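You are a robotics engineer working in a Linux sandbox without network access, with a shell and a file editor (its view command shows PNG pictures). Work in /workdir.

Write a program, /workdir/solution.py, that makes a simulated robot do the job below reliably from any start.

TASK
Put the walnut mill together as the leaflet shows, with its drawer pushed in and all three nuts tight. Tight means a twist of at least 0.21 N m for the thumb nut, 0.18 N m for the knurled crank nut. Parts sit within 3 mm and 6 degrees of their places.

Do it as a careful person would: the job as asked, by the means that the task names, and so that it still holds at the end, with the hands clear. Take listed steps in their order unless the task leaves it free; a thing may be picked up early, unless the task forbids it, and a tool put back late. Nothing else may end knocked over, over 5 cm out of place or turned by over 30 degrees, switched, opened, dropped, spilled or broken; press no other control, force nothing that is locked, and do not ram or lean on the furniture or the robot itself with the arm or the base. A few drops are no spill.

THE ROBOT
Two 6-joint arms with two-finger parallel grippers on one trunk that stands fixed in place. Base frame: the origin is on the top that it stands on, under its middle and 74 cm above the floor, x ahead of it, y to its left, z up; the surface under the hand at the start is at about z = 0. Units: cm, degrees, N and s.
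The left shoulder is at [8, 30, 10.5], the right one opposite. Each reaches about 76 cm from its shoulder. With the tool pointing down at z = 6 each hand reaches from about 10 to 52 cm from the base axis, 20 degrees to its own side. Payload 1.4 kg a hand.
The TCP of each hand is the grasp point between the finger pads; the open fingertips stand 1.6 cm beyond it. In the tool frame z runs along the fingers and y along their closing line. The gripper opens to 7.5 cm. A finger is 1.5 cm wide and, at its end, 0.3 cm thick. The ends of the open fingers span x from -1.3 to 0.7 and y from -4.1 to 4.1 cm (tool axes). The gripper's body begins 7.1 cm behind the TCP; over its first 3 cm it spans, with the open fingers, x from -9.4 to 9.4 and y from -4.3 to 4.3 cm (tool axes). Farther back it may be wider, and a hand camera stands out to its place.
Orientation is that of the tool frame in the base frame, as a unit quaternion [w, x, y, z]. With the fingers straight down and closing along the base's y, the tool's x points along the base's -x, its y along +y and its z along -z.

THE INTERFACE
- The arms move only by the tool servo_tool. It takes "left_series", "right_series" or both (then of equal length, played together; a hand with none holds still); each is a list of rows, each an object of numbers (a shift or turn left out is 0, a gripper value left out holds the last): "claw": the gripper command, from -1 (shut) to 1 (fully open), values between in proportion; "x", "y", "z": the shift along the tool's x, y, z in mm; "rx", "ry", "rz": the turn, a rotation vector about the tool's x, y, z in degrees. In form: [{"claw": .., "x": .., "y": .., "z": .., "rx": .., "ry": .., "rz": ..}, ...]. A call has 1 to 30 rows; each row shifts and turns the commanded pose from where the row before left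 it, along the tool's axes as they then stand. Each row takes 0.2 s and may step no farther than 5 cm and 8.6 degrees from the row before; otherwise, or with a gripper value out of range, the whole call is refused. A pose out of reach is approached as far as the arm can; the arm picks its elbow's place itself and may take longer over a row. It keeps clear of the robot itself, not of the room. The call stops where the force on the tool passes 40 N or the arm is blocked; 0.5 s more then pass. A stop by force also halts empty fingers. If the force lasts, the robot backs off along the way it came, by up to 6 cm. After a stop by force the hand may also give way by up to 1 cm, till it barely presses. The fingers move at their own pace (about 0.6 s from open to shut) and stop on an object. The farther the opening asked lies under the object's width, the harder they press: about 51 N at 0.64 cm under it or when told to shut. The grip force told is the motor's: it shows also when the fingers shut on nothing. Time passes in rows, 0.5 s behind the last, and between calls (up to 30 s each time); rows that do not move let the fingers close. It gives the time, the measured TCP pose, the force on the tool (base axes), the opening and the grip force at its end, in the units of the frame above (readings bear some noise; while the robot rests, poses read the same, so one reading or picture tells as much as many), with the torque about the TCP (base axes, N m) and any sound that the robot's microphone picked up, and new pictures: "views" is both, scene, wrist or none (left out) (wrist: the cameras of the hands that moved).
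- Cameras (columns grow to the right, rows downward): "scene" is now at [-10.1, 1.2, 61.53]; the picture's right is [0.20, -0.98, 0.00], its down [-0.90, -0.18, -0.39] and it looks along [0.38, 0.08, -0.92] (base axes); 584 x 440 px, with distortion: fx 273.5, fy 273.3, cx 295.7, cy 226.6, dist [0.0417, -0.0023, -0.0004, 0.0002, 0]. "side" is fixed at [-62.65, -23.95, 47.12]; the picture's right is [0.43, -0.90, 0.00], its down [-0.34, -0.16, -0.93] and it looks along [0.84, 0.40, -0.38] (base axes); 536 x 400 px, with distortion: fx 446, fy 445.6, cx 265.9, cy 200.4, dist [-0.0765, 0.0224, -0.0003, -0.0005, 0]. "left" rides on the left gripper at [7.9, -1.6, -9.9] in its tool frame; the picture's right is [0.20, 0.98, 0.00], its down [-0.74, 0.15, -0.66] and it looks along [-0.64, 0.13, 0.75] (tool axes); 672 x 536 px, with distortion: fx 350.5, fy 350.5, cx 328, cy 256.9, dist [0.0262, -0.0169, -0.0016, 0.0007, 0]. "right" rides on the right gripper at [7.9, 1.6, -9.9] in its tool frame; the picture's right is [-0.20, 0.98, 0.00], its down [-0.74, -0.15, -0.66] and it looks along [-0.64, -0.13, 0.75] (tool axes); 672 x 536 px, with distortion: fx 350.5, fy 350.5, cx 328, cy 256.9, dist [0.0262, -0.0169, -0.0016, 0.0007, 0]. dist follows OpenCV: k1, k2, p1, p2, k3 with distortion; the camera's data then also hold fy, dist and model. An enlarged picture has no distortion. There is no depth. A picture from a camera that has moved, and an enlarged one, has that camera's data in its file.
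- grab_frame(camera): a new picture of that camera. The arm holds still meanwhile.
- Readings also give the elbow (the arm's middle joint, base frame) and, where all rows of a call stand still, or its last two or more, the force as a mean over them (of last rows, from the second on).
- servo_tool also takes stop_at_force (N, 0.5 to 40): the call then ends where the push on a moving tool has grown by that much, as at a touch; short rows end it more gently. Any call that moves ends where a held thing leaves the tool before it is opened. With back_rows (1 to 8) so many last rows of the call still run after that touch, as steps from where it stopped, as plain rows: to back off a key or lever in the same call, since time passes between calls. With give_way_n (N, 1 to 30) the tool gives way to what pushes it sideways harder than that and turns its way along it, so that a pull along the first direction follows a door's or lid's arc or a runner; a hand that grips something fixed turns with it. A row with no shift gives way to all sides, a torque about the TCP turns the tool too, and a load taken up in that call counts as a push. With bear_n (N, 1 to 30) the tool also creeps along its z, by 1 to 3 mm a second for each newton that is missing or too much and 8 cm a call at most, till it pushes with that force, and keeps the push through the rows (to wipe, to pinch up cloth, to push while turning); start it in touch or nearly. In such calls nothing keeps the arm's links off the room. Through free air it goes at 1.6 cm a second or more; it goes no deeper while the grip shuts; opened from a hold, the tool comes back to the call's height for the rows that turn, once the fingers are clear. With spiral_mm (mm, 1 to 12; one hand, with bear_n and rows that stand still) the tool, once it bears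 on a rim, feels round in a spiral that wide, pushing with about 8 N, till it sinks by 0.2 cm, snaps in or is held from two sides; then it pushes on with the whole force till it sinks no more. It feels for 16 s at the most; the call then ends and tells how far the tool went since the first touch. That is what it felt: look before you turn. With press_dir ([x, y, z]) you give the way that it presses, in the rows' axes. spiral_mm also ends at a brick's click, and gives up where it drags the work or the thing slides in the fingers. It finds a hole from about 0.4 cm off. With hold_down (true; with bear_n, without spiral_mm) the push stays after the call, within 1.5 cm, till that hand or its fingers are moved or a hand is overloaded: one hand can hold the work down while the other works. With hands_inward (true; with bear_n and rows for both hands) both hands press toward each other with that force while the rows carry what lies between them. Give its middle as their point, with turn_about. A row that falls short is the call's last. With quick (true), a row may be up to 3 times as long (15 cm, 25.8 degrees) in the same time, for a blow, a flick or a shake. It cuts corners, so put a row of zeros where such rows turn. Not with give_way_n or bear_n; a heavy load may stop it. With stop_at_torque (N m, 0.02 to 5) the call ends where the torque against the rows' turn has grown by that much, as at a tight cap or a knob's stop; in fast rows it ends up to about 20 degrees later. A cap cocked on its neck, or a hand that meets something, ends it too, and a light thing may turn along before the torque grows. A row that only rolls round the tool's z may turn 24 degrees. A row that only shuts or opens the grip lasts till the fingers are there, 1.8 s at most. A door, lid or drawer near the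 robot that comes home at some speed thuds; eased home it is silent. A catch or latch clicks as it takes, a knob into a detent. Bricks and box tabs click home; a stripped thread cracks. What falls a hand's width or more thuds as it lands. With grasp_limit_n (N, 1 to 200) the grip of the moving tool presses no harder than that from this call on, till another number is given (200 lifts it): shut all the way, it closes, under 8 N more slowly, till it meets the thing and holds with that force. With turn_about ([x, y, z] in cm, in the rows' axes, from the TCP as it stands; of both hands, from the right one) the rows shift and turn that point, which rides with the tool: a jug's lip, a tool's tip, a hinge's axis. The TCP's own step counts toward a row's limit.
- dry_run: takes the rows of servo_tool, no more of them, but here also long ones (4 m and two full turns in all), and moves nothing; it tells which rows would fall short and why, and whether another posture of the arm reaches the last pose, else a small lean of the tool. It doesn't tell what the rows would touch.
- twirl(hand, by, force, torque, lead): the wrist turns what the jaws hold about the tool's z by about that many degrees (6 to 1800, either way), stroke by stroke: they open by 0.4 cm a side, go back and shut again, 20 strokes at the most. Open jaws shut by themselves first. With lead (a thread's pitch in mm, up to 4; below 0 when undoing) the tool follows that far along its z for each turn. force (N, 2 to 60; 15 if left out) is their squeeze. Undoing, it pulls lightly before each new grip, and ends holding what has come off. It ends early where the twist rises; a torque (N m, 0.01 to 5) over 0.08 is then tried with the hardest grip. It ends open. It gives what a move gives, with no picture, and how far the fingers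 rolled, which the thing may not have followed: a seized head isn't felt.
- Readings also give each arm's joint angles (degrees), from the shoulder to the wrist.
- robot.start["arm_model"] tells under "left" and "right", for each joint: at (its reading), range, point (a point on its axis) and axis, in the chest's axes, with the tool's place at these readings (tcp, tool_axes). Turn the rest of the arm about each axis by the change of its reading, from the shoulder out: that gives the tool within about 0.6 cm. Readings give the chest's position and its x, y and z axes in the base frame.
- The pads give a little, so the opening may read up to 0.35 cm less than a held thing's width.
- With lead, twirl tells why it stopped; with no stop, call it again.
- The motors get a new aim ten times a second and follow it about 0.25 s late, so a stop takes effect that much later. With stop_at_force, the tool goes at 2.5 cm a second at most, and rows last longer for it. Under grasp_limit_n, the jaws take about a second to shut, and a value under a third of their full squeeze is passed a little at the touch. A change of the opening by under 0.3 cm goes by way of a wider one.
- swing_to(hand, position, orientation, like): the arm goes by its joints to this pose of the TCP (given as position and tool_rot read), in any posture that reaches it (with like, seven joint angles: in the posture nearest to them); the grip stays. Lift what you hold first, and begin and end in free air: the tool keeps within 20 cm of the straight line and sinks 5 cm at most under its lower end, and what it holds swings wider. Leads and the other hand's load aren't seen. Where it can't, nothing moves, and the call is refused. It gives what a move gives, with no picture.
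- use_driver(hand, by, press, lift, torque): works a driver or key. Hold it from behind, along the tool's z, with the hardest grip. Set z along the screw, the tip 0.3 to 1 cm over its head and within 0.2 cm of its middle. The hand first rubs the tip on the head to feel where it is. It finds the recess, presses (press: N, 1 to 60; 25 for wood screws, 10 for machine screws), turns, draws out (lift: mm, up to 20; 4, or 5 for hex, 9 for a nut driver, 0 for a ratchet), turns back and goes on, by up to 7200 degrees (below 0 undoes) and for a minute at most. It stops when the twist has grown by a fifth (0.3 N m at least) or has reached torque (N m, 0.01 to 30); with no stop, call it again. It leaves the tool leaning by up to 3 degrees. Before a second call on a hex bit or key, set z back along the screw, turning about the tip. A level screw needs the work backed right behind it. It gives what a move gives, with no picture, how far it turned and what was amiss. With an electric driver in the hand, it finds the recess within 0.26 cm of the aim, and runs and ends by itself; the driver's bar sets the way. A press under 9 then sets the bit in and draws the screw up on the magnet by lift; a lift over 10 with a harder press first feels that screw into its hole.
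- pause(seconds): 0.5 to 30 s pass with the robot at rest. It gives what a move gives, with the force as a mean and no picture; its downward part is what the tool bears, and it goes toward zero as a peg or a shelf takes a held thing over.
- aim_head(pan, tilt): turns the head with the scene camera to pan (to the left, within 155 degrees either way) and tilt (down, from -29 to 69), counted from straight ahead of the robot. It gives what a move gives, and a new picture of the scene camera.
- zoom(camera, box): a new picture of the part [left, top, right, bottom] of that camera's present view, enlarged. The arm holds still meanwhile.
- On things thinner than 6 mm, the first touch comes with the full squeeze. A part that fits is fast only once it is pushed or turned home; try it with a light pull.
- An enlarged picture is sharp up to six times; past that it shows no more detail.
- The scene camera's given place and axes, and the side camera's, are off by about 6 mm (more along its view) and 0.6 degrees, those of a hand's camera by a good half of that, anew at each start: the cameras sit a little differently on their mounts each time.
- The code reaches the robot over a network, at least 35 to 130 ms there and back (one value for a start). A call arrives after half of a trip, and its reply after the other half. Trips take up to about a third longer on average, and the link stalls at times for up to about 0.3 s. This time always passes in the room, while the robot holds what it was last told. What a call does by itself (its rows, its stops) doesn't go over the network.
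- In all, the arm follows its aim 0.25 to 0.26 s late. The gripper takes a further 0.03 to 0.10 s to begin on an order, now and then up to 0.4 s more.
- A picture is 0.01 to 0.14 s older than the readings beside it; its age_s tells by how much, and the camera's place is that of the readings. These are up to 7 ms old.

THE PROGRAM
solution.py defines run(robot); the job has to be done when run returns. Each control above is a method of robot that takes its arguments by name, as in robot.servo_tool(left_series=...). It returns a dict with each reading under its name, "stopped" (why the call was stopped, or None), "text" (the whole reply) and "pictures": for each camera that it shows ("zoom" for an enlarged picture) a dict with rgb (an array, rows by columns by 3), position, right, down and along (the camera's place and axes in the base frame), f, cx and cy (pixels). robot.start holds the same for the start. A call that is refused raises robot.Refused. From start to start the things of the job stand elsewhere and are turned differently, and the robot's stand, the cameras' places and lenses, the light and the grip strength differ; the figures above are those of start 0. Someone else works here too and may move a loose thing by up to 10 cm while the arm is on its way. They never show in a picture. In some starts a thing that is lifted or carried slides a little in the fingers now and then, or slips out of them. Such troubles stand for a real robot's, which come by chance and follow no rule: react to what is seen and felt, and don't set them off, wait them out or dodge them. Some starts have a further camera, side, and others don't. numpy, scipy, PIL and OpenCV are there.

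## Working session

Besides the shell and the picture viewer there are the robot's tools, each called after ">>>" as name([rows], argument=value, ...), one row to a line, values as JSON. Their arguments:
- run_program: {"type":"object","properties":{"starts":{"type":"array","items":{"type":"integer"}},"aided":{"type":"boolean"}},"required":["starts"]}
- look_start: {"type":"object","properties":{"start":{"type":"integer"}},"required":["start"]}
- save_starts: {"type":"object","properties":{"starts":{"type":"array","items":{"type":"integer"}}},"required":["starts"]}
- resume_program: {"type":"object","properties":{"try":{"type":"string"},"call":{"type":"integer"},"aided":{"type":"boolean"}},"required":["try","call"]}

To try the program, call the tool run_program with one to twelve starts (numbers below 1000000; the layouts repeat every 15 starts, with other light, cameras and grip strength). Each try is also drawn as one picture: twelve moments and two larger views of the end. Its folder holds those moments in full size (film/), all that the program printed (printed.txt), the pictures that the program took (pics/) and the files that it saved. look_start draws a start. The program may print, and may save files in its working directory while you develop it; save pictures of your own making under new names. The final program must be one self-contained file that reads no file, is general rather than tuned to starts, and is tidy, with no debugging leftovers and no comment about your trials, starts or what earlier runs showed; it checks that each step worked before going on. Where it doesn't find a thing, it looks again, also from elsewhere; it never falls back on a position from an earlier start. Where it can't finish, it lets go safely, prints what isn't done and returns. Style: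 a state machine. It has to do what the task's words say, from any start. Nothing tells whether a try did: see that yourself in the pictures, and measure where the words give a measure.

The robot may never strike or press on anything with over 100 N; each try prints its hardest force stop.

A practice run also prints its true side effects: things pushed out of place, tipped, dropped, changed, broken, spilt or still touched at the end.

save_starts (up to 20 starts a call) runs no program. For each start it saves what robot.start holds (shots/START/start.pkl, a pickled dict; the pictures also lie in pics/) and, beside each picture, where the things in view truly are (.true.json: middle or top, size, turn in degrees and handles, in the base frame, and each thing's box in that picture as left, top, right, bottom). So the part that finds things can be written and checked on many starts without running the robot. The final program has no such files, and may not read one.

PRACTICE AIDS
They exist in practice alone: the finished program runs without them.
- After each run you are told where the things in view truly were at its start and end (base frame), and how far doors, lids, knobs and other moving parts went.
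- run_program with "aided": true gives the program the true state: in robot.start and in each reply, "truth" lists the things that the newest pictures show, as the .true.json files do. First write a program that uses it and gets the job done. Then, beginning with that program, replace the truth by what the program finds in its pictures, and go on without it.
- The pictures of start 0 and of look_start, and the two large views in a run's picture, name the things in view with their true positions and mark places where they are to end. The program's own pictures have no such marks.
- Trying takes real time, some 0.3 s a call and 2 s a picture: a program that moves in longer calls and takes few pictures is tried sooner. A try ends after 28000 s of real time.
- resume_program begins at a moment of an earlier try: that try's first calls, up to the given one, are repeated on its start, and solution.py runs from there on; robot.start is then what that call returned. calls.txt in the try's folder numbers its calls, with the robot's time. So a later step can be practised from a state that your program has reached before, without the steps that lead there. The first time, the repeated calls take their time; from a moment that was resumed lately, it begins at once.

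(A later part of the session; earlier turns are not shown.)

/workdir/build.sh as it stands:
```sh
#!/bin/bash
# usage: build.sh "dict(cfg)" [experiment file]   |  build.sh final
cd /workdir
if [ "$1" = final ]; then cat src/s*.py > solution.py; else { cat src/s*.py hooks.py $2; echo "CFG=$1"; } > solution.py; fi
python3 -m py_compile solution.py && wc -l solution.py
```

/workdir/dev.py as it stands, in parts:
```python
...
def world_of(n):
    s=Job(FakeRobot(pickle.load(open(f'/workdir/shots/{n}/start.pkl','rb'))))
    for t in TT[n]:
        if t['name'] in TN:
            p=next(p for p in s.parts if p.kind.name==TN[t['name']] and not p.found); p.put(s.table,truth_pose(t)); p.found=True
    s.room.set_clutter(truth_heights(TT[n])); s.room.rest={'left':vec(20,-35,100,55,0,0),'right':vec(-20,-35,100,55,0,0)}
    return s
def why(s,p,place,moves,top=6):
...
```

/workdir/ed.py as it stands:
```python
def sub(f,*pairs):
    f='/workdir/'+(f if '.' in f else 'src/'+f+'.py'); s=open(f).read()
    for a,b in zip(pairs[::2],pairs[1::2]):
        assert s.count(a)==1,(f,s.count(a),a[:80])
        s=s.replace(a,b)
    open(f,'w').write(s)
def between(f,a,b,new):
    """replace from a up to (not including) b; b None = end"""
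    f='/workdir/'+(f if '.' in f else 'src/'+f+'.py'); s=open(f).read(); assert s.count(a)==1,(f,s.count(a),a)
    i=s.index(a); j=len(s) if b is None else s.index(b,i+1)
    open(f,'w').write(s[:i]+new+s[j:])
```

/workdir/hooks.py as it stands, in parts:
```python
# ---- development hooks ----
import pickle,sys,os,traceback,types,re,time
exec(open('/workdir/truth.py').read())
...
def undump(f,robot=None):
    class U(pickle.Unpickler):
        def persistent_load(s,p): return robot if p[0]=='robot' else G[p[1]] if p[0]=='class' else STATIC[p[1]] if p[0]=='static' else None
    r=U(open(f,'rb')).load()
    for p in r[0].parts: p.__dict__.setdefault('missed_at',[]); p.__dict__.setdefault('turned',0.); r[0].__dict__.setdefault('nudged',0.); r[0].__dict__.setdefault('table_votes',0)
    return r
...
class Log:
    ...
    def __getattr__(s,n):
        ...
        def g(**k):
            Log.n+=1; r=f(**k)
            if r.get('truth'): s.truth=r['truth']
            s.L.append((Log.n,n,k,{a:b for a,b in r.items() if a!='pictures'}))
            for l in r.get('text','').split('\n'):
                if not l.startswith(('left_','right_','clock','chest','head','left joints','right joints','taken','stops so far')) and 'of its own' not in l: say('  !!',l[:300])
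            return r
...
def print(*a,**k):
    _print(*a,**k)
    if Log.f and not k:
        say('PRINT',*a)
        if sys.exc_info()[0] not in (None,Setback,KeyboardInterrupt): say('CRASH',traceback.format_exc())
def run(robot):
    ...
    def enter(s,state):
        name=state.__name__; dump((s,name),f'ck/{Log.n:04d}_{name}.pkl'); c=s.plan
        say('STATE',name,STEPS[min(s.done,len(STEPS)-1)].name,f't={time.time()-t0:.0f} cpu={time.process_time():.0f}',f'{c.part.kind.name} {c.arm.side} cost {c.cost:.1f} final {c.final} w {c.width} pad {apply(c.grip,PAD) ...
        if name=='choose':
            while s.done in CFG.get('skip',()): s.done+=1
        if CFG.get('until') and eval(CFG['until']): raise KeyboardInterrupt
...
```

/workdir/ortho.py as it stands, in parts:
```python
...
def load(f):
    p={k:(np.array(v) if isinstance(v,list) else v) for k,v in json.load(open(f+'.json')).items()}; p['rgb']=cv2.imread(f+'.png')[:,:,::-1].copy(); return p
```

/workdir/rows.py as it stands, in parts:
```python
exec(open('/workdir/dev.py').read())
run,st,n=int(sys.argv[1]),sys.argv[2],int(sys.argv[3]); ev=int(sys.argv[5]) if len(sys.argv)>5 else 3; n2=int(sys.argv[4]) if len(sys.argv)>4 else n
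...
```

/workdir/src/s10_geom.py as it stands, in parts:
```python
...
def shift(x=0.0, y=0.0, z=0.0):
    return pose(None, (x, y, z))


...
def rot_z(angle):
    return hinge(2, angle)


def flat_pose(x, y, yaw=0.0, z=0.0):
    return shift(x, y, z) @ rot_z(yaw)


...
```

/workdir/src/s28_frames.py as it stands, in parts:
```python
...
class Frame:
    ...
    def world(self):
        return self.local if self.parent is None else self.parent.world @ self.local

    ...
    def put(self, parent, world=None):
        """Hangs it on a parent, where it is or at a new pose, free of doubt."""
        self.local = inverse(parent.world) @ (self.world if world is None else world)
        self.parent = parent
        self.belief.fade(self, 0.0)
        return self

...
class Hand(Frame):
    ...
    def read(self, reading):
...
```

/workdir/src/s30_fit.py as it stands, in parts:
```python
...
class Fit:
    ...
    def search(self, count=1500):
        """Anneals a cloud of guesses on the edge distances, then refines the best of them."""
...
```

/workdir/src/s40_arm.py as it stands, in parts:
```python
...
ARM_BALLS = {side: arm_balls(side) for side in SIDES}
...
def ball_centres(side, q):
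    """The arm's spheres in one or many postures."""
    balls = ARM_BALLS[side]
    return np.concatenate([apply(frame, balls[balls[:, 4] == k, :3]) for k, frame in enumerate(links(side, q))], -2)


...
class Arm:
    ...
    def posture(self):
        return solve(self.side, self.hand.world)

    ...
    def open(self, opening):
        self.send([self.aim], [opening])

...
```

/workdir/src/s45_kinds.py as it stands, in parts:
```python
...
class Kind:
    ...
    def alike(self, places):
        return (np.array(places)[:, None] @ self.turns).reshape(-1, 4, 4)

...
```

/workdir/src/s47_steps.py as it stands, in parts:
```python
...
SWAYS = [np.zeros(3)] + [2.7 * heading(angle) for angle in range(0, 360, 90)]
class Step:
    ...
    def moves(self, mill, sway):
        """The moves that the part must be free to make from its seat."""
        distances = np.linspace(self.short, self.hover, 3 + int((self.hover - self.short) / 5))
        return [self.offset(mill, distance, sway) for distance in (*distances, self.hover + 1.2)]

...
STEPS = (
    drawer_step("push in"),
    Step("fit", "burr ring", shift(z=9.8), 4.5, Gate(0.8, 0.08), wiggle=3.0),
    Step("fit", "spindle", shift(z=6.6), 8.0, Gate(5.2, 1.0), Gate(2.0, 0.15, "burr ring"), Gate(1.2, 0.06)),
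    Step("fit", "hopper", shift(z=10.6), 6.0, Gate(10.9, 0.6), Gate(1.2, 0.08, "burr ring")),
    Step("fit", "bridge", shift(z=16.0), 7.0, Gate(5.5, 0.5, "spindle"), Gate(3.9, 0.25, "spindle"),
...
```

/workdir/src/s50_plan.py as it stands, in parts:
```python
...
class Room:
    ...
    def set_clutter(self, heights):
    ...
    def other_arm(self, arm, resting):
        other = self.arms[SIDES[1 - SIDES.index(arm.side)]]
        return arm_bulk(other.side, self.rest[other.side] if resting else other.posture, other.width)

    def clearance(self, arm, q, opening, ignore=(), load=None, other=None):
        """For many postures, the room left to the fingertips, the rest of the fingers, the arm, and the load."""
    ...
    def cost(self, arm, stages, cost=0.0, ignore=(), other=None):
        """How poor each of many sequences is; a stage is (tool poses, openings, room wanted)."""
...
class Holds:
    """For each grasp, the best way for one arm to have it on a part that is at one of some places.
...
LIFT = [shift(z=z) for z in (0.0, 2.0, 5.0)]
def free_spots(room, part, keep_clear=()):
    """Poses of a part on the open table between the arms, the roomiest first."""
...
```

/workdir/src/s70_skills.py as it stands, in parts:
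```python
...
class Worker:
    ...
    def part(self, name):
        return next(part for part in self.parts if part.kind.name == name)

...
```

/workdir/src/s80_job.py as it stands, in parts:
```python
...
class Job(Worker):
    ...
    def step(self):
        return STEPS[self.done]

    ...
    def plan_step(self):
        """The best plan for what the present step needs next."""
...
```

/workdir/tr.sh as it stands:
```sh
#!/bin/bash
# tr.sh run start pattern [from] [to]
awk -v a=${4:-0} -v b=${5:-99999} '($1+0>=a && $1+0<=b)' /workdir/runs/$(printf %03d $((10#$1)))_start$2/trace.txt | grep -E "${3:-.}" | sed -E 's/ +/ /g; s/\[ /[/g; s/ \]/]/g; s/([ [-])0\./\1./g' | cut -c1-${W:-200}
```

```bash
cd /workdir && rm -rf runs/01[0-9]_* runs/02[0-9]_* && du -sh runs && cat truth.py plot.py mont.py tw.py turns.py t.sh f.sh; python3 - <<'E'
import json
T=json.load(open('/workdir/keep/truths.json'))
for n in (0,2,4):
    print(n)
    for t in T[n]: print('  ',t['name'],t['centre'],t.get('size'),t.get('yaw'),t.get('tilt'))
E
```

```text
1.8G	runs
TN={"spindle block":"block",'walnut mill base':'base','nut drawer':'drawer','burr ring':'burr ring','burr spindle':'spindle','mill hopper':'hopper','bridge bar':'bridge','brass bushing':'bushing','mill crank':'crank','thumb nut':'thumb nut','knurled crank nut':'crank nut'}
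def truth_pose(t):
    k=TN[t['name']]; T=flat_pose(*t['centre'][:2],t['yaw'])
    if k=='base': return T@shift(y=2.55)
    if k=='crank': return T@shift(-4.1)
    if k=='spindle': return shift(*t['centre'])@rot_z(t['yaw']+SPY)@rot_y(t['tilt'])@shift(z=-7.45)
    return T
SPY=-90
def truth_heights(T):
    H=np.zeros(GRID_CELLS[:2]); G=np.stack([*np.indices(GRID_CELLS[:2]),np.zeros(GRID_CELLS[:2])],-1)+GRID_LOW
    for t in T:
        if t['name'] in TN: continue
        L=apply(inverse(flat_pose(*t['centre'][:2],t['yaw'])),G); s=np.array(t['size'])/2
        m=(abs(L[...,0])<s[0]+.5)&(abs(L[...,1])<s[1]+.5); h=np.full(m.shape,t['centre'][2]+s[2]+.5)
        if t['name']=='leaflet': h=np.minimum(h,(L[...,1]+s[1]+1.5)*2.5)
        H=np.maximum(H,m*h)
    return H
def plot(series,w=620,h=300,title='',xs=None,lim=None):
    im=np.full((h,w,3),255,np.uint8); A=np.array(series,float)
    if A.ndim==1: A=A[:,None]
    lo,hi=lim or (np.nanmin(A),np.nanmax(A)); hi=max(hi,lo+1e-6)
    xs=np.arange(len(A)) if xs is None else np.array(xs,float)
    X=lambda x:int(45+(x-xs.min())/max(np.ptp(xs),1e-9)*(w-55)); Y=lambda y:int(h-18-(y-lo)/(hi-lo)*(h-40))
    def ticks(a,b):
        s=10**math.floor(math.log10((b-a)/3+1e-12)); s*= 5 if (b-a)/s>18 else 2 if (b-a)/s>8 else 1
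        return np.arange(math.ceil(a/s),math.floor(b/s)+1)*s
    for t in ticks(lo,hi): cv2.line(im,(45,Y(t)),(w,Y(t)),(150,)*3 if abs(t)<1e-9 else (225,)*3); cv2.putText(im,'%g'%round(t,4),(2,Y(t)+4),0,.38,(0,0,0))
    for t in ticks(xs.min(),xs.max()): cv2.line(im,(X(t),20),(X(t),h-18),(225,)*3); cv2.putText(im,'%g'%round(t,4),(X(t)-8,h-4),0,.38,(0,0,0))
    C=[(0,0,220),(0,160,0),(220,0,0),(200,0,200),(0,150,230),(0,0,0),(200,200,0)]
    for k in range(A.shape[1]):
        P=[(X(x),Y(np.clip(y,lo,hi))) for x,y in zip(xs,A[:,k]) if np.isfinite(y)]
        cv2.polylines(im,[np.array(P)],False,C[k%7],1,cv2.LINE_AA)
        for p in P: cv2.circle(im,p,1,C[k%7],-1)
    cv2.putText(im,title,(50,14),0,.45,(0,0,0)); return im
import sys,cv2,numpy as np
def mont(files,out,cols=2,w=None):
    ims=[cv2.imread(f) if isinstance(f,str) else f for f in files]
    if w: ims=[cv2.resize(i,(w,int(i.shape[0]*w/i.shape[1])),interpolation=cv2.INTER_AREA if w<i.shape[1] else cv2.INTER_CUBIC) for i in ims]
    H=max(i.shape[0] for i in ims);W=max(i.shape[1] for i in ims)
    rows=(len(ims)+cols-1)//cols
    M=np.zeros((rows*H,cols*W,3),np.uint8)
    for k,i in enumerate(ims):
        i=i.copy()
        if isinstance(files[k],str): cv2.putText(i,files[k].split('/')[-1][:-4],(3,14),0,0.5,(0,255,255),1)
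        M[k//cols*H:k//cols*H+i.shape[0],k%cols*W:k%cols*W+i.shape[1]]=i
    cv2.imwrite(out,M)
if __name__=='__main__':
    mont(sys.argv[4:],sys.argv[1],int(sys.argv[2]),int(sys.argv[3]) or None)
import sys,re,glob
for d in sorted(glob.glob('/workdir/runs/%03d_*'%int(sys.argv[1]))):
    if len(sys.argv)>2 and not d.endswith('start'+sys.argv[2]): continue
    o=d[14:]
    for l in open(d+'/trace.txt'):
        m=re.search(r'Tz (\S+)',l)
        if 'STATE screw' in l: o+='\n %s %s:'%(l.split()[0],l.split()[3]); k=0
        elif 'press<tighten' in l: o+=' T%d'%round(100*float(m[1]))
        elif 'run_down<screw' in l: o+=' %d'%round(100*float(m[1]))
        elif 'shut<regrip' in l and 'T' in o[-4:]: o+=' |'
        elif 'torque grew' in l: o+=' !'
    print(o)
import sys,pickle,glob,re,numpy as np
wrap=lambda a:(a+180)%360-180
for d in sorted(glob.glob('/workdir/runs/%03d_*'%int(sys.argv[1]))):
    if len(sys.argv)>2 and not d.endswith('start'+sys.argv[2]): continue
    L=pickle.load(open(d+'/log.pkl','rb')); tr=open(d+'/trace.txt').read().split('\n')
    S=[(int(l.split()[0]),l.split()[2],l.split()[3]) for l in tr if ' STATE ' in l]
    tight={int(l.split()[0]):float(re.search(r'Tz (\S+)',l)[1]) for l in tr if 'press<tighten' in l}
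    print(d[14:])
    for (n,st,nm),(n2,_,_) in zip(S,S[1:]):
        if st!='screw' or nm!='crank': continue
        last=None; tot=0; o=''
        for k,name,kw,r in L:
            if not n-12<=k<=n2+5: continue
            T={t['name']:t for t in r.get('truth') or []}
            if 'knurled crank nut' not in T or 'burr spindle' not in T: continue
            a=T['knurled crank nut']['yaw']-T['burr spindle']['yaw']
            if last is not None: tot-=wrap(a-last)
            last=a
            c=T.get('mill crank')
            if k in tight or k>=n2-1: o+=f" {tot-2160:.0f}"+(f"({100*tight[k]:.0f})" if k in tight else '')+(f"[{T['burr spindle']['yaw']:.0f},{c['yaw']:.0f},{c['tilt']:.0f}]" if len(sys.argv)>2 else '')
        print(n,o)
#!/bin/bash
# short trace
W=400 ./tr.sh "$@" | sed -E 's/ F \[[^]]*\] Tz [-.0-9]+//; s/pad \[[^]]*\] //; s/ cpu=[0-9]+//' | cut -c1-${W:-170}
export OMP_NUM_THREADS=1 OPENBLAS_NUM_THREADS=1; python3 keep/feas.py 0 1 2 3 4 5 6 7 > /tmp/a 2>&1 & python3 keep/feas.py 8 9 10 11 12 13 14 > /tmp/b 2>&1; wait; cat /tmp/a /tmp/b
0
   walnut mill base [28.7, 10.0, 9.4] [15.0, 18.0, 18.8] -131.0 0
   nut drawer [49.1, 19.0, 2.3] [10.4, 13.3, 4.5] -114.0 0
   burr ring [41.8, 46.5, 1.0] [5.2, 6.6, 2.0] 126.0 0
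   burr spindle [-7.0, -9.9, 1.2] [3.3, 3.3, 14.9] 51.0 96
   mill hopper [45.5, 36.1, 2.7] [8.6, 8.6, 5.4] -45.0 0
   bridge bar [15.1, -19.8, 0.5] [13.6, 3.0, 1.0] -7.0 0
   brass bushing [41.6, 0.4, 1.1] [2.6, 2.6, 2.1] -69.0 0
   mill crank [5.5, -5.6, 2.2] [10.8, 2.6, 4.4] -136.0 0
   thumb nut [16.4, 20.4, 0.7] [3.0, 3.0, 1.4] 61.0 0
   thumb nut [33.5, -5.9, 0.7] [3.0, 3.0, 1.4] -134.0 0
   knurled crank nut [30.6, 34.2, 0.7] [2.6, 2.6, 1.4] 67.0 0
   bag of walnuts [17.0, -42.4, 9.5] [13.5, 5.2, 19.0] -147.0 0
   spindle block [26.5, -9.5, 1.5] [7.0, 7.0, 3.0] -135.0 0
   leaflet [59.3, -2.9, 13.3] [42.0, 19.3, 26.5] -138.0 0
   cinnamon tin [82.7, 23.3, 6.4] [8.6, 8.6, 12.8] -124.0 0
2
   walnut mill base [17.1, -5.4, 9.4] [15.0, 18.0, 18.8] -67.0 0
   nut drawer [28.5, 16.9, 2.3] [10.4, 13.3, 4.5] -94.0 0
   burr ring [35.1, 37.9, 1.0] [5.2, 6.6, 2.0] 146.0 0
   burr spindle [46.2, -25.3, 1.2] [3.3, 3.3, 14.9] 160.0 96
   mill hopper [43.3, 4.5, 2.7] [8.6, 8.6, 5.4] -32.0 0
   bridge bar [19.7, -37.8, 0.5] [13.6, 3.0, 1.0] -90.0 0
   brass bushing [13.8, 13.6, 1.1] [2.6, 2.6, 2.1] -138.0 0
   mill crank [47.4, -42.1, 2.2] [10.8, 2.6, 4.4] -117.0 0
   thumb nut [32.6, -20.8, 0.7] [3.0, 3.0, 1.4] 65.0 0
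   thumb nut [20.8, -49.0, 0.7] [3.0, 3.0, 1.4] -134.0 0
   knurled crank nut [17.3, 8.2, 0.7] [2.6, 2.6, 1.4] 73.0 0
   spindle block [41.1, -22.2, 1.5] [7.0, 7.0, 3.0] -92.0 0
   cinnamon tin [57.0, 40.0, 6.4] [8.6, 8.6, 12.8] -79.0 0
   bag of walnuts [57.0, -53.0, 9.5] [13.5, 5.2, 19.0] -102.0 0
   leaflet [61.7, -5.3, 13.3] [42.0, 19.3, 26.5] -90.0 0
4
   walnut mill base [19.3, 18.8, 9.4] [15.0, 18.0, 18.8] -87.0 0
   nut drawer [42.3, 37.9, 2.3] [10.4, 13.3, 4.5] 162.0 0
   burr ring [44.7, 7.1, 1.0] [5.2, 6.6, 2.0] 77.0 0
   burr spindle [9.9, -13.2, 1.8] [3.3, 3.3, 14.9] 126.0 87
   mill hopper [66.1, 33.0, 2.7] [8.6, 8.6, 5.4] -13.0 0
   bridge bar [20.0, -25.0, 0.5] [13.6, 3.0, 1.0] 63.0 0
   brass bushing [26.8, 2.6, 1.1] [2.6, 2.6, 2.1] -60.0 0
   mill crank [32.2, -4.9, 2.2] [10.8, 2.6, 4.4] 132.0 0
   thumb nut [33.3, 8.7, 0.7] [3.0, 3.0, 1.4] -168.0 0
   thumb nut [37.2, -1.1, 0.7] [3.0, 3.0, 1.4] 65.0 0
   knurled crank nut [14.1, -10.7, 0.7] [2.6, 2.6, 1.4] -116.0 0
   bag of walnuts [17.0, -42.4, 9.5] [13.5, 5.2, 19.0] -147.0 0
   spindle block [26.5, -9.5, 1.5] [7.0, 7.0, 3.0] -135.0 0
   leaflet [55.8, -9.2, 13.3] [42.0, 19.3, 26.5] -132.0 0
   cinnamon tin [82.7, 23.3, 6.4] [8.6, 8.6, 12.8] -124.0 0
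```

```bash
cd /workdir && export OMP_NUM_THREADS=1 && cat > /tmp/a.py <<'E'
exec(open('/workdir/dev.py').read())
s=world_of(4)
s.mill.put(s.table,flat_pose(18.4,14.5,-65)@shift(y=2.55))
for s.done,step in enumerate(STEPS[:10]):
    if s.done==8: continue
    p=[p for p in s.loose_parts if p.kind.name==step.name][-1]
    seat=s.part(step.holder).world@step.seat
    if step.name=='spindle': seat=shift(*seat[:3,3])@rot_z(-149)
    p.put(s.mill,seat@step.droop)
s.done=10
print(s.mill.place,s.part('crank').middle)
nut=s.part('crank nut')
for slack in (0,.4):
  s.room.slack=slack
  c=s.plan_step(); print(slack,c and (c.arm.side,c.cost,c.final,c.sway))
  for sway in SWAYS:
    print(sway,[Holds(s.room,a,nut.kind.grasps,nut.kind.alike([s.seat]),s.step.moves(s.mill.world,sway),[nut]).cost.min() for a in s.arms.values()])
  print('pick',[Holds(s.room,a,nut.kind.grasps,nut.kind.alike([nut.world]),LIFT,[nut]).cost.min() for a in s.arms.values()])
s.room.slack=0
why(s,nut,s.seat,s.step.moves(s.mill.world,SWAYS[0]))
print(free_spots(s.room,nut))
E
time python3 /tmp/a.py
```

```text
[20.71 15.58  0.  ] [16.84 13.25 20.55]
0 ('right', np.float64(3.192844290568325), True, array([0., 0., 0.]))
[0. 0. 0.] [np.float64(0.8790424393697593), np.float64(0.11682397072597414)]
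[2.7 0.  0. ] [np.float64(0.8845324711851451), np.float64(0.11244224649000246)]
[0.  2.7 0. ] [np.float64(0.8651277234587362), np.float64(0.11202040490588147)]
[-2.7  0.   0. ] [np.float64(0.8735179607727133), np.float64(0.11766296504496654)]
[-0.  -2.7  0. ] [np.float64(0.9825427196428722), np.float64(0.1318614581796353)]
pick [np.float64(0.3970326894438204), np.float64(0.2886995824040731)]
0.4 ('right', np.float64(3.192844290568325), True, array([0., 0., 0.]))
[0. 0. 0.] [np.float64(0.8790424393697593), np.float64(0.11682397072597414)]
[2.7 0.  0. ] [np.float64(0.8845324711851451), np.float64(0.11244224649000246)]
[0.  2.7 0. ] [np.float64(0.8651277234587362), np.float64(0.11202040490588147)]
[-2.7  0.   0. ] [np.float64(0.8735179607727133), np.float64(0.11766296504496654)]
[-0.  -2.7  0. ] [np.float64(0.9825427196428722), np.float64(0.1318614581796353)]
pick [np.float64(0.3970326894438204), np.float64(0.2886995824040731)]
left pad [ 0.  -0.   1.1] lean 70 az -35 q [-68. -66. 138.  42. -31. -13.] jr 18@7 strain inf clear [0.42 1.6  1.07] [0 0 0]
left pad [0.  0.  1.1] lean 65 az -55 q [-23. -61. 133.  46.  29.  15.] jr 20@7 strain inf clear [0.41 1.74 1.1 ] [0 0 0]
left pad [0.  0.  1.1] lean 65 az -45 q [-43. -63. 134.  44.   2.   1.] jr 25@0 strain inf clear [0.41 1.71 1.2 ] [0 0 0]
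left pad [ 0.  -0.   1.1] lean 60 az -55 q [-27. -56. 129.  50.  24.  15.] jr 20@7 strain inf clear [0.39 1.87 2.16] [0 0 0]
left pad [ 0.  -0.   1.1] lean 65 az -35 q [-64. -61. 133.  46. -26. -13.] jr 22@7 strain inf clear [0.38 1.74 1.93] [0 0 0]
left pad [0.  0.  1.1] lean 60 az -45 q [-43. -58. 130.  48.   1.   1.] jr 27@7 strain inf clear [0.38 1.85 2.26] [0 0 0]
right pad [ 0.  -0.   1.1] lean 85 az 85 q [ 65.  -4. 128. -29. -20.  -2.] jr 47@5 strain 0.0 clear [0.49 0.66 1.65] [0 4 0]
right pad [0.  0.  1.1] lean 80 az -245 q [ 54.   8. 108.  -6. -59. -17.] jr 24@7 strain 0.7 clear [0.49 1.32 2.8 ] [0 0 0]
right pad [0.  0.  1.1] lean 85 az -245 q [ 54.   9. 113. -22. -61.  -9.] jr 21@7 strain 0.8 clear [0.49 1.19 2.2 ] [0 0 0]
right pad [0.  0.  1.1] lean 85 az -235 q [ 52.  14. 105. -12. -72. -16.] jr 10@7 strain 2.1 clear [0.49 1.24 2.29] [0 0 0]
right pad [-0.   0.   1.1] lean 90 az -245 q [ 53.  10. 118. -39. -62.  -0.] jr 20@7 strain 0.9 clear [0.48 1.06 1.6 ] [0 0 0]
right pad [0.  0.  1.1] lean 80 az -265 q [ 61.  -1. 120. -17. -34.  -7.] jr 50@7 strain 0.1 clear [0.48 1.34 2.98] [0 0 0]
[array([32. ,  2. ,  0.5]), array([ 14. , -10. ,   0.5]), array([42. ,  2. ,  0.5]), array([ 18. , -20. ,   0.5]), array([22. ,  0. ,  0.5]), array([38. , 12. ,  0.5])]
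real	0m33.037s
user	0m32.475s
sys	0m0.308s
```

```bash
cd /workdir && cat > /tmp/e.py <<'E'
from ed import *
sub('hooks.py',"cpu={time.process_time():.0f}'","cpu={time.process_time():.0f} mem={resource.getrusage(0).ru_maxrss>>10}'",
"import pickle,sys,os,traceback,types,re,time","import pickle,sys,os,traceback,types,re,time,resource,faulthandler",
"            Log.n+=1; r=f(**k)\n","            Log.n+=1; faulthandler.dump_traceback_later(240,repeat=True,file=Log.f); r=f(**k)\n")
E
PYTHONPATH=. python3 /tmp/e.py
cat > hist.py <<'E'
import sys,pickle,re,numpy as np
L=pickle.load(open('/workdir/runs/%03d_start%s/log.pkl'%(int(sys.argv[1]),sys.argv[2]),'rb'))
a,b=int(sys.argv[4]),int(sys.argv[5]); tol=float(sys.argv[6]) if len(sys.argv)>6 else .25; last={}
for n,name,k,r in L:
    if a<=n<=b:
        for t in r.get('truth') or []:
            if re.search(sys.argv[3],t['name']):
                v=np.r_[t['centre'],t['yaw']/10,t.get('tilt',0)/10]; old=last.setdefault(t['name'],[])
                if not any(abs(v-o).max()<tol for o in old[-2:]): old.append(v); print(n,t['name'],t['centre'],t['yaw'],t.get('tilt'))
E
cat > l.sh <<'E'
#!/bin/bash
W=400 ./tr.sh "$@" | sed -E 's/ F \[[^]]*\] Tz [-.0-9]+//; s/ cpu=[0-9]+//; s/dhand \[[^]]*\] //' | cut -c1-${W:-170}
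E
chmod +x l.sh
./build.sh "dict(until='s.setbacks>=5 or time.time()-t0>1100 or s.done>=CFG[\"n\"]',by={49:dict(n=1),60:dict(n=2),62:dict(n=3)})"
```

```text
2937 solution.py
```

>>> run_program(starts=[49,60,62], aided=true)

```text
start 49: the program ran to its end; ended at 253 s after 207 calls; force stops 0; side effects: none; picture: runs/035_start49/film.png
truly, at the start (base frame, cm): walnut mill base middle [19.3, 18.8, 9.4], turned -87.0 degrees; nut drawer middle [42.3, 37.9, 2.3], turned 162.0 degrees; burr ring middle [44.7, 7.1, 1.0], turned 77.0 degrees; burr spindle middle [9.9, -13.2, 1.8], turned 126.0 degrees; mill hopper middle [66.1, 33.0, 2.7], turned -13.0 degrees; bridge bar middle [20.0, -25.0, 0.5], turned 63.0 degrees; brass bushing middle [26.8, 2.6, 1.1], turned -60.0 degrees; mill crank middle [32.2, -4.9, 2.2], turned 132.0 degrees; thumb nut middle [33.3, 8.7, 0.7], turned -168.0 degrees; thumb nut middle [37.2, -1.1, 0.7], turned 65.0 degrees; knurled crank nut middle [14.1, -10.7, 0.7], turned -116.0 degrees; bag of walnuts middle [17.0, -42.4, 9.5], turned -147.0 degrees; spindle block middle [26.5, -9.5, 1.5], turned -135.0 degrees; leaflet middle [55.8, -9.2, 13.3], turned -132.0 degrees; cinnamon tin middle [82.7, 23.3, 6.4], turned -124.0 degrees
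truly, at the end (base frame, cm): walnut mill base middle [18.6, 15.4, 9.4], turned -69.0 degrees; nut drawer middle [18.8, 15.6, 3.9], turned -69.0 degrees; burr ring middle [44.7, 7.1, 1.0], turned 77.0 degrees; burr spindle middle [9.9, -13.2, 1.8], turned 126.0 degrees; mill hopper middle [66.1, 33.0, 2.7], turned -13.0 degrees; bridge bar middle [20.0, -25.0, 0.5], turned 63.0 degrees; brass bushing middle [26.8, 2.6, 1.1], turned -60.0 degrees; mill crank middle [32.2, -4.9, 2.2], turned 132.0 degrees; thumb nut middle [33.3, 8.7, 0.7], turned -168.0 degrees; thumb nut middle [37.2, -1.1, 0.7], turned 65.0 degrees; knurled crank nut middle [14.1, -10.7, 0.7], turned -116.0 degrees; spindle block middle [26.5, -9.5, 1.5], turned -135.0 degrees
until 1 301

start 60: the program ran to its end; ended at 335 s after 242 calls; force stops 0; side effects: none; picture: runs/035_start60/film.png
truly, at the start (base frame, cm): walnut mill base middle [28.7, 10.0, 9.4], turned -131.0 degrees; nut drawer middle [49.1, 19.0, 2.3], turned -114.0 degrees; burr ring middle [41.8, 46.5, 1.0], turned 126.0 degrees; burr spindle middle [-7.0, -9.9, 1.2], turned 51.0 degrees; mill hopper middle [45.5, 36.1, 2.7], turned -45.0 degrees; bridge bar middle [15.1, -19.8, 0.5], turned -7.0 degrees; brass bushing middle [41.6, 0.4, 1.1], turned -69.0 degrees; mill crank middle [5.5, -5.6, 2.2], turned -136.0 degrees; thumb nut middle [16.4, 20.4, 0.7], turned 61.0 degrees; thumb nut middle [33.5, -5.9, 0.7], turned -134.0 degrees; knurled crank nut middle [30.6, 34.2, 0.7], turned 67.0 degrees; bag of walnuts middle [17.0, -42.4, 9.5], turned -147.0 degrees; spindle block middle [26.5, -9.5, 1.5], turned -135.0 degrees; leaflet middle [59.3, -2.9, 13.3], turned -138.0 degrees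; cinnamon tin middle [82.7, 23.3, 6.4], turned -124.0 degrees
truly, at the end (base frame, cm): walnut mill base middle [28.7, 10.0, 9.4], turned -131.0 degrees; nut drawer middle [28.9, 9.9, 3.9], turned -131.0 degrees; burr ring middle [30.6, 8.3, 10.8], turned 49.0 degrees; burr spindle middle [-7.0, -9.9, 1.2], turned 51.0 degrees; mill hopper middle [45.5, 36.1, 2.7], turned -45.0 degrees; bridge bar middle [15.1, -19.8, 0.5], turned -7.0 degrees; brass bushing middle [41.6, 0.4, 1.1], turned -69.0 degrees; mill crank middle [5.5, -5.6, 2.2], turned -136.0 degrees; thumb nut middle [14.1, -10.5, 0.7], turned -112.0 degrees; thumb nut middle [33.5, -5.9, 0.7], turned -134.0 degrees; knurled crank nut middle [30.6, 34.2, 0.7], turned 67.0 degrees; spindle block middle [26.5, -9.5, 1.5], turned -135.0 degrees; leaflet middle [59.3, -2.9, 13.3], turned -138.0 degrees
until 2 403

start 62: the program ran to its end; ended at 499 s after 308 calls; force stops 0; side effects: none; picture: runs/035_start62/film.png
truly, at the start (base frame, cm): walnut mill base middle [17.1, -5.4, 9.4], turned -67.0 degrees; nut drawer middle [28.5, 16.9, 2.3], turned -94.0 degrees; burr ring middle [35.1, 37.9, 1.0], turned 146.0 degrees; burr spindle middle [46.2, -25.3, 1.2], turned 160.0 degrees; mill hopper middle [43.3, 4.5, 2.7], turned -32.0 degrees; bridge bar middle [19.7, -37.8, 0.5], turned -90.0 degrees; brass bushing middle [13.8, 13.6, 1.1], turned -138.0 degrees; mill crank middle [47.4, -42.1, 2.2], turned -117.0 degrees; thumb nut middle [32.6, -20.8, 0.7], turned 65.0 degrees; thumb nut middle [20.8, -49.0, 0.7], turned -134.0 degrees; knurled crank nut middle [17.3, 8.2, 0.7], turned 73.0 degrees; spindle block middle [41.1, -22.2, 1.5], turned -92.0 degrees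; cinnamon tin middle [57.0, 40.0, 6.4], turned -79.0 degrees; bag of walnuts middle [57.0, -53.0, 9.5], turned -102.0 degrees; leaflet middle [61.7, -5.3, 13.3], turned -90.0 degrees
truly, at the end (base frame, cm): walnut mill base middle [17.1, -5.4, 9.4], turned -67.0 degrees; nut drawer middle [17.3, -5.2, 3.9], turned -67.0 degrees; burr ring middle [19.4, -4.4, 10.8], turned 113.0 degrees; burr spindle middle [19.4, -4.4, 14.1], turned 134.0 degrees; mill hopper middle [43.3, 4.5, 2.7], turned -32.0 degrees; bridge bar middle [19.7, -37.8, 0.5], turned -90.0 degrees; brass bushing middle [13.8, 13.6, 1.1], turned -138.0 degrees; mill crank middle [47.4, -42.1, 2.2], turned -117.0 degrees; thumb nut middle [32.6, -20.8, 0.7], turned 65.0 degrees; thumb nut middle [20.8, -49.0, 0.7], turned -134.0 degrees; knurled crank nut middle [17.3, 8.2, 0.7], turned 73.0 degrees; spindle block middle [41.1, -22.2, 1.5], turned -92.0 degrees; leaflet middle [61.7, -5.3, 13.3], turned -90.0 degrees
insert: the right arm was stopped on its way
until 3 651
```

```bash
cd /workdir; ./l.sh 35 49 'FIND|CHART|STATE|PRINT'; echo; ./l.sh 35 60 'FIND|STATE|PRINT|LOOK' 0 215| cut -c1-190
```

```text
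0 STATE prepare drawer t=0 mem=200 
16 CHART [25. 45.] [-25. 45.]
27 FIND base True pre 1.10 ['1.10/0.80 e0.6 T0'] [19.62 18.31 9.43]
28 FIND leaflet True pre 1.24 ['1.27/0.95 e0.9 T0'] [55.9 -10.1 13.26]
29 FIND drawer True pre 1.21 ['1.20/0.86 e0.6 T0'] [42.8 37.52 2.19]
30 FIND block True pre 1.35 ['1.36/0.96 e0.8 T0'] [26.33 -10.32 1.52]
31 FIND bridge True pre 1.32 ['1.34/0.97 e0.8 T0'] [19.7 -25.7 .5]
32 FIND crank True pre 1.19 ['1.22/0.85 e0.7 T0'] [32.09 -5.58 2.2]
33 FIND hopper True pre 1.01 ['1.01/0.84 e1.2 T0'] [66.64 31.97 2.74]
34 FIND spindle True pre .93 ['1.15/0.83 e0.7 T87'] [9.74 -13.87 1.52]
35 FIND burr ring True pre .99 ['1.17/0.86 e0.9 T0'] [44.88 6.19 .99]
36 FIND bushing True pre 1.29 ['1.29/0.93 e0.7 T0'] [26.81 1.91 1.06]
37 FIND thumb nut True pre 1.17 ['1.19/0.81 e0.7 T0'] [33.46 7.99 .7]
38 FIND thumb nut True pre 1.04 ['1.18/0.82 e0.9 T0'] [37.21 -1.96 .7]
39 FIND crank nut True pre .60 ['0.77/0.81 e0.6 T0'] [13.9 -11.31 .7]
51 CHART [25. 45.] [-20. 45.]
51 STATE survey drawer t=89 mem=376 
63 STATE search drawer t=103 mem=471 
69 CHART [25. 45.] [-20. 45.]
69 STATE choose drawer t=112 mem=471 
69 STATE nudge drawer t=112 mem=471 
110 STATE survey drawer t=149 mem=471 
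121 STATE search drawer t=161 mem=471 
127 CHART [25. 45.] [-20. 45.]
127 STATE choose drawer t=169 mem=471 
127 STATE fetch drawer t=171 mem=471 drawer left cost 9.8 final False w .35 pad [4.22 -.8 2.8] q [15. 17. 105. 50. -12. -55.] -> [-6. 23. 95. 52. 12. 53.]
138 STATE set_down drawer t=185 mem=471 
150 STATE choose drawer t=205 mem=471 
150 STATE fetch drawer t=206 mem=471 drawer left cost 4.1 final True w 1.15 pad [1.5 -4.03 3.3] q [-11. 30. 85. 61. -3. -40.] -> [-61. -9. 128. 57. 1. 9.]
162 STATE insert drawer t=221 mem=471 
184 STATE choose drawer t=269 mem=471 
184 STATE push drawer t=269 mem=471 
204 STATE check_drawer drawer t=297 mem=471 
207 STATE choose drawer t=301 mem=471 
207 STATE advance drawer t=301 mem=471 
207 STATE choose burr ring t=301 mem=471 
207 PRINT until 1 301

0 STATE prepare drawer t=0 mem=200 
27 FIND base True pre .80 ['1.04/0.78 e0.5 T0'] [28.44 10.39 9.43]
28 FIND leaflet True pre 1.19 ['1.27/0.97 e0.9 T0'] [58.7 -2.26 13.29]
29 FIND drawer True pre 1.07 ['1.14/0.80 e1.0 T0'] [48.6 19.8 2.17]
30 FIND block True pre 1.33 ['1.35/0.96 e1.2 T0'] [25.31 -9.27 1.53]
31 FIND bridge True pre 1.19 ['1.18/0.83 e1.4 T0'] [13.77 -19.55 .5]
32 FIND crank True pre 1.23 ['1.20/0.84 e1.4 T1'] [4.2 -5.22 2.25]
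33 FIND hopper True pre .98 ['1.00/0.85 e1.2 T0'] [44.55 36.77 2.72]
34 FIND spindle True pre .98 ['0.90/0.62 e1.4 T97'] [-8.36 -9.62 1.07]
35 FIND burr ring True pre 1.02 ['1.13/0.83 e1.3 T0'] [40.79 47.24 1.01]
36 FIND bushing True pre 1.18 ['1.25/0.92 e1.2 T0'] [40.48 .78 1.04]
37 FIND thumb nut True pre 1.20 ['1.25/0.90 e1.3 T0'] [15.21 20.99 .7]
38 FIND thumb nut True pre 1.03 ['1.18/0.83 e1.3 T0'] [32.27 -5.52 .7]
39 FIND crank nut True pre 1.20 ['1.27/0.92 e1.3 T0'] [29.53 34.87 .7]
51 STATE survey drawer t=82 mem=377 
63 STATE search drawer t=96 mem=470 
69 STATE choose drawer t=104 mem=470 
69 STATE fetch drawer t=107 mem=470 thumb nut left cost 2.8 final False w 2.96 pad [. . 1.1] q [-32. -19. 145. 55. . -34.] -> [-73. 34. 84. 62. . -83.]
73 LOOK True 1 thumb n=0.86 base=0.85 .9/0.9/0.8 dlocal [-.03 . -. .06 -.12 .46] true-est [.37 -.65 .] tilt 0/0.2
76 LOOK True 1 thumb n=0.85 base=0.75 .9/0.8 dlocal [-.01 .01 . .05 -.07 .06] true-est [.36 -.65 .] tilt 0/0.3
81 LOOK True 1 thumb n=0.79 base=0.76 .8/0.8 dlocal [.06 -.05 .07 .78 -.41 .01] true-est [.37 -.61 -.15] tilt 0/1.2
81 STATE set_down drawer t=124 mem=470 
86 LOOK True 1 thumb n=0.87 .0/0.8/0.9 dlocal [-.01 -. -.04 -.57 -.3 -.01] true-est [.19 -.38 .02] tilt 1/0.4
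89 LOOK True 1 thumb n=0.84 .0/0.8 dlocal [. -. .01 -.18 .01 .] true-est [.27 -.3 -.05] tilt 1/0.7
96 LOOK True 1 thumb n=0.85 .0/0.9 dlocal [.03 -.09 -. . . .31] true-est [.05 -.41 .] tilt 0/0.0
96 STATE choose drawer t=148 mem=470 
96 STATE fetch drawer t=148 mem=470 drawer left cost 6.4 final True w 1.15 pad [-1.5 -4.03 3.3] q [-7. 32. 81. 65. -5. -73.] -> [-32. . 119. 60. -5. -81.]
100 LOOK True 1 drawer=0.75 base=0.83 .8/0.7 dlocal [-.02 -.01 . -.05 .06 .15] true-est [.12 -.93 .17] tilt 0/0.2
103 LOOK True 1 drawer=0.71 base=0.83 .8/0.7 dlocal [-.01 .02 -. -.01 .05 -.01] true-est [.1 -.93 .17] tilt 0/0.3
111 LOOK True 4 drawer=0.69 .8/0.6 dlocal [.19 .1 .05 .14 .23 .06] true-est [.07 -.95 .06] tilt 1/0.7
111 STATE insert drawer t=169 mem=470 
116 LOOK True 1 base=0.76 .8/0.8 dlocal [.01 -.02 .03 .04 .01 .22] true-est [.14 -.59 -.01] tilt 0/0.4
119 LOOK True 1 drawer=0.71 base=0.73 .8/0.8/0.6 dlocal [. .01 . -.1 -.33 .24] true-est [.24 -.66 -.1] tilt 0/0.2
124 LOOK True 4 drawer=0.68 .8/0.7/0.6 dlocal [.03 -.02 .06 -.16 -.09 -.07] true-est [.3 -.65 -.07] tilt 1/0.9
137 LOOK True 4 drawer=0.63 .4/0.8/0.7 dlocal [.04 .04 .04 .91 -.11 -.17] true-est [.14 -.63 -.05] tilt 0/0.7
137 STATE choose drawer t=224 mem=470 
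137 STATE push drawer t=224 mem=470 
143 LOOK True 1 drawer=0.71 base=0.76 .7/0.7/0.7 dlocal [-.01 -.05 -.03 -.33 -.11 .1] true-est [.24 -.6 -.04] tilt 0/0.5
146 LOOK True 4 drawer=0.70 .6/0.7 dlocal [.02 -.03 .01 -.2 -.06 .12] true-est [.26 -.61 -.05] tilt 0/0.5
152 STATE check_drawer drawer t=250 mem=470 
155 LOOK True 1 drawer=0.75 base=0.67 .7/0.7/0.8 dlocal [.01 .12 -.03 .26 .06 .35] true-est [.14 -.57 .07] tilt 0/0.5
155 STATE choose drawer t=253 mem=470 
155 STATE advance drawer t=253 mem=470 
155 STATE choose burr ring t=253 mem=470 
155 STATE fetch burr ring t=255 mem=470 burr ring left cost 6.6 final True w .75 pad [1.92 -1.11 1.8] q [28. 6. 128. 8. 14. 17.] -> [-35. -16. 124. 38. 22. 28.]
159 LOOK True 1 burr ri=0.73 .7/0.8/0.6 dlocal [-.01 -.05 . -.16 -.03 .1] true-est [.5 -1.02 .01] tilt 0/0.5
162 LOOK True 1 burr ri=0.72 .7/0.7 dlocal [. .01 -. .03 .03 -.06] true-est [.49 -1.02 .02] tilt 0/0.4
170 LOOK True 1 burr ri=0.83 .9/0.8 dlocal [.03 -.14 -.03 .77 -.66 1.78] true-est [.51 -1.03 -.06] tilt 2/2.2
170 STATE insert burr ring t=276 mem=470 
175 LOOK True 1 base=0.74 .7/0.8 dlocal [. .01 . . . -.01] true-est [.18 -.59 -.04] tilt 0/0.3
179 LOOK True 1 burr ri=0.80 base=0.70 .7/0.8/0.8/0.7 dlocal [. -.01 -. .14 .1 .06] true-est [.16 -.65 -.09] tilt 1/0.7
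184 LOOK True 1 burr ri=0.81 base=0.73 .0/0.8/0.8/0.8 dlocal [-. . . -.01 -.05 .01] true-est [.14 -.63 -.06] tilt 1/0.3
188 LOOK True 1 burr ri=0.82 base=0.76 .0/0.8/0.8 dlocal [-.01 -.01 .01 .03 -.12 .04] true-est [.11 -.62 -.06] tilt 0/0.2
198 LOOK True 1 burr ri=0.84 base=0.76 .0/0.8/0.9 dlocal [. . . .24 -.06 .01] true-est [.07 -.58 -.01] tilt 1/0.4
```

```bash
cd /workdir && ./l.sh 35 62 'STATE|PRINT|!!' ; python3 hist.py 35 62 'burr spindle' 0 999 1.0
```

```text
0 STATE prepare drawer t=0 mem=200 
51 STATE survey drawer t=85 mem=379 
64 STATE search drawer t=102 mem=467 
70 STATE choose drawer t=110 mem=467 
70 STATE fetch drawer t=110 mem=467 drawer right cost 5.1 final True w .35 pad [4.22 -.8 2.8] q [69. 43. 67. 60. 29. 70.] -> [67. -20. 139. 38. 20. 39.]
81 STATE insert drawer t=126 mem=467 
104 STATE choose drawer t=181 mem=467 
104 STATE push drawer t=181 mem=467 
118 STATE check_drawer drawer t=205 mem=467 
121 STATE choose drawer t=208 mem=467 
121 STATE advance drawer t=208 mem=467 
121 STATE choose burr ring t=208 mem=467 
121 STATE fetch burr ring t=210 mem=467 burr ring left cost 4.0 final True w 5.2 pad [. . 1.8] q [17. 8. 117. 45. 12. 50.] -> [-68. 16. 85. 64. -. -2.]
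135 STATE insert burr ring t=234 mem=467 
138 !! right hand out of reach, approached as far as the arm can: row 5 (row 5: the arm would meet the other arm; short by 1.5 cm and 3.0 degrees)
139 PRINT insert: the right arm was stopped on its way
139 STATE recover burr ring t=321 mem=467 
139 STATE unload burr ring t=321 mem=467 
144 STATE set_down burr ring t=334 mem=467 
157 STATE recover burr ring t=352 mem=467 
157 STATE survey burr ring t=352 mem=467 
168 STATE search burr ring t=364 mem=495 
174 STATE choose burr ring t=372 mem=495 
174 STATE fetch burr ring t=376 mem=495 burr ring right cost 8.1 final True w 5.2 pad [. . 1.8] q [58. 43. 67. 56. -14. -45.] -> [59. -4. 108. 60. -12. -38.]
189 STATE insert burr ring t=393 mem=495 
259 STATE choose burr ring t=516 mem=495 
259 STATE advance burr ring t=516 mem=495 
259 STATE choose spindle t=516 mem=495 
259 STATE fetch spindle t=541 mem=495 spindle right cost 11.1 final True w 1.2 pad [. -. 9.] q [20. 44. 71. 68. 18. -50.] -> [91. -41. 157. -9. 56. 15.]
274 STATE insert spindle t=577 mem=495 
308 STATE choose spindle t=651 mem=495 
308 STATE advance spindle t=651 mem=495 
308 STATE choose hopper t=651 mem=495 
308 PRINT until 3 651
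1 burr spindle [46.2, -25.3, 1.2] 160.0 96
271 burr spindle [46.4, -25.3, 5.0] 160.0 97
275 burr spindle [19.4, -4.7, 21.3] 135.0 3
282 burr spindle [19.4, -4.5, 20.0] 133.0 0
284 burr spindle [19.5, -4.4, 18.8] 133.0 0
285 burr spindle [19.5, -4.4, 16.9] 133.0 0
291 burr spindle [19.3, -4.5, 15.4] 134.0 0
302 burr spindle [19.4, -4.4, 14.1] 134.0 0
```

```bash
cd /workdir && ./l.sh 35 62 . 133 145; export OMP_NUM_THREADS=1; cat > /tmp/a.py <<'E'
exec(open('/workdir/dev.py').read())
L=pickle.load(open('runs/035_start62/log.pkl','rb'))
for n,name,k,r in L:
    if 135<=n<=140: print(n,name,{a:len(b) for a,b in k.items() if a.endswith('series')},r.get('left_joint angles'),r.get('right_joint angles'),r.get('clock'))
s,_=undump('runs/035_start62/ck/0139_recover.pkl'); s.room.set_clutter(s.room.heights)
a=s.arms['right']; o=s.room.other_arm(a,False)
print(a.posture,s.arms['left'].posture,s.room.clearance(a,a.posture[None],a.width,other=o), s.room.rest)
c=ball_centres('right',a.posture); cl=ball_centres('left',s.arms['left'].posture)
D=cdist(c,cl)-ARM_BALLS['right'][:,3][:,None]-ARM_BALLS['left'][:,3]; i,j=np.unravel_index(D.argmin(),D.shape); print(D.min(),ARM_BALLS['right'][i],ARM_BALLS['left'][j])
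print(a.pad,s.arms['left'].pad)
E
python3 /tmp/a.py; grep -h "other arm" runs/03*/trace.txt | cut -c1-200
```

```text
133 move<fetch l 6 pad [35.18 38.43 6.13] lag [-.26 -.06 -.68] w 5.12 off [15.41 42.66 -5.51] rot [.59 1.64 32.45]
135 LOOK True 1 burr ri=0.87 .9/0.8 dlocal [.01 .1 -.02 .2 -.61 .53] true-est [-.39 -.42 -.03] tilt 1/1.0
135 STATE insert burr ring t=234 mem=467 
136 move<travel l 29 pad [19.97 -3.95 15.12] lag [.29 .3 .16] w 5.12 off [.31 .31 3.47] rot [.21 -1.09 .28]
138 !! right hand out of reach, approached as far as the arm can: row 5 (row 5: the arm would meet the other arm; short by 1.5 cm and 3.0 degrees)
139 move<travel r 61 pad [19.08 -3.11 51.01] lag [-.01 .01 .01] w 7.5 
139 PRINT insert: the right arm was stopped on its way
139 STATE recover burr ring t=321 mem=467 
139 STATE unload burr ring t=321 mem=467 
140 relax<unload l 4 pad [19.88 -3.97 15.06] lag [-.09 -.02 -.06] w 5.12 off [.21 .29 3.41] rot [.34 -.91 .17]
143 LOOK True 1 burr ri=0.78 base=0.75 .9/0.7/0.7 dlocal [-.01 . -.02 .28 .08 .22] true-est [-.34 -.05 -.11] tilt 2/1.7
144 move<travel r 29 pad [31.91 -42.19 35.56] lag [-.06 -.07 .11] w 7.5 
144 STATE set_down burr ring t=334 mem=467 
145 move<travel l 15 pad [29.88 12. 6.82] lag [-.05 -.06 -.01] w 5.12 off [-.07 -.05 4.99] rot [.38 .52 .29]
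135 zoom {} None None None
136 servo_tool {'left_series': 29} [68.9, 16.9, 0.0, 75.3, 71.7, 90.4, 1.7] [-23.3, -33.2, 0.0, 100.0, 46.6, 91.6, 1.6] 198.6
137 servo_tool {'right_series': 30} [69.0, 17.0, 0.0, 75.4, 71.7, 90.3, 1.7] [43.8, -31.5, 0.0, 81.7, 44.4, 103.8, 88.5] 235.7
138 servo_tool {'right_series': 30} [69.0, 17.0, 0.0, 75.4, 71.7, 90.3, 1.7] [63.3, -28.9, 0.0, 80.9, 45.7, 105.1, 84.7] 237.3
139 swing_to {} [69.0, 17.0, 0.0, 75.4, 71.7, 90.3, 1.7] [63.3, -28.9, 0.0, 80.9, 45.7, 105.0, 84.8] 238.1
140 servo_tool {'left_series': 4} [69.0, 17.0, 0.0, 75.4, 71.7, 90.3, 1.7] [63.3, -28.9, 0.0, 80.9, 45.7, 105.1, 84.8] 239.5
[ 67.99 -28.89  79.94  43.84  19.62  83.06] [-68.23  16.95  76.1   72.53  -1.54  -1.19] [[0.37 0.6  4.34 9.  ]] {'left': array([ 25., -35., 100.,  45.,   0.,   0.]), 'right': array([-25., -35., 100.,  45.,   0.,   0.])}
6.336072919900191 [-0.2 -4.2 -8.2  1.6  6. ] [0.  0.  0.  4.6 3. ]
[19.08 -3.11 51.01] [19.97 -3.95 15.12]
138   !! right hand out of reach, approached as far as the arm can: row 5 (row 5: the arm would meet the other arm; short by 1.5 cm and 3.0 degrees)
```

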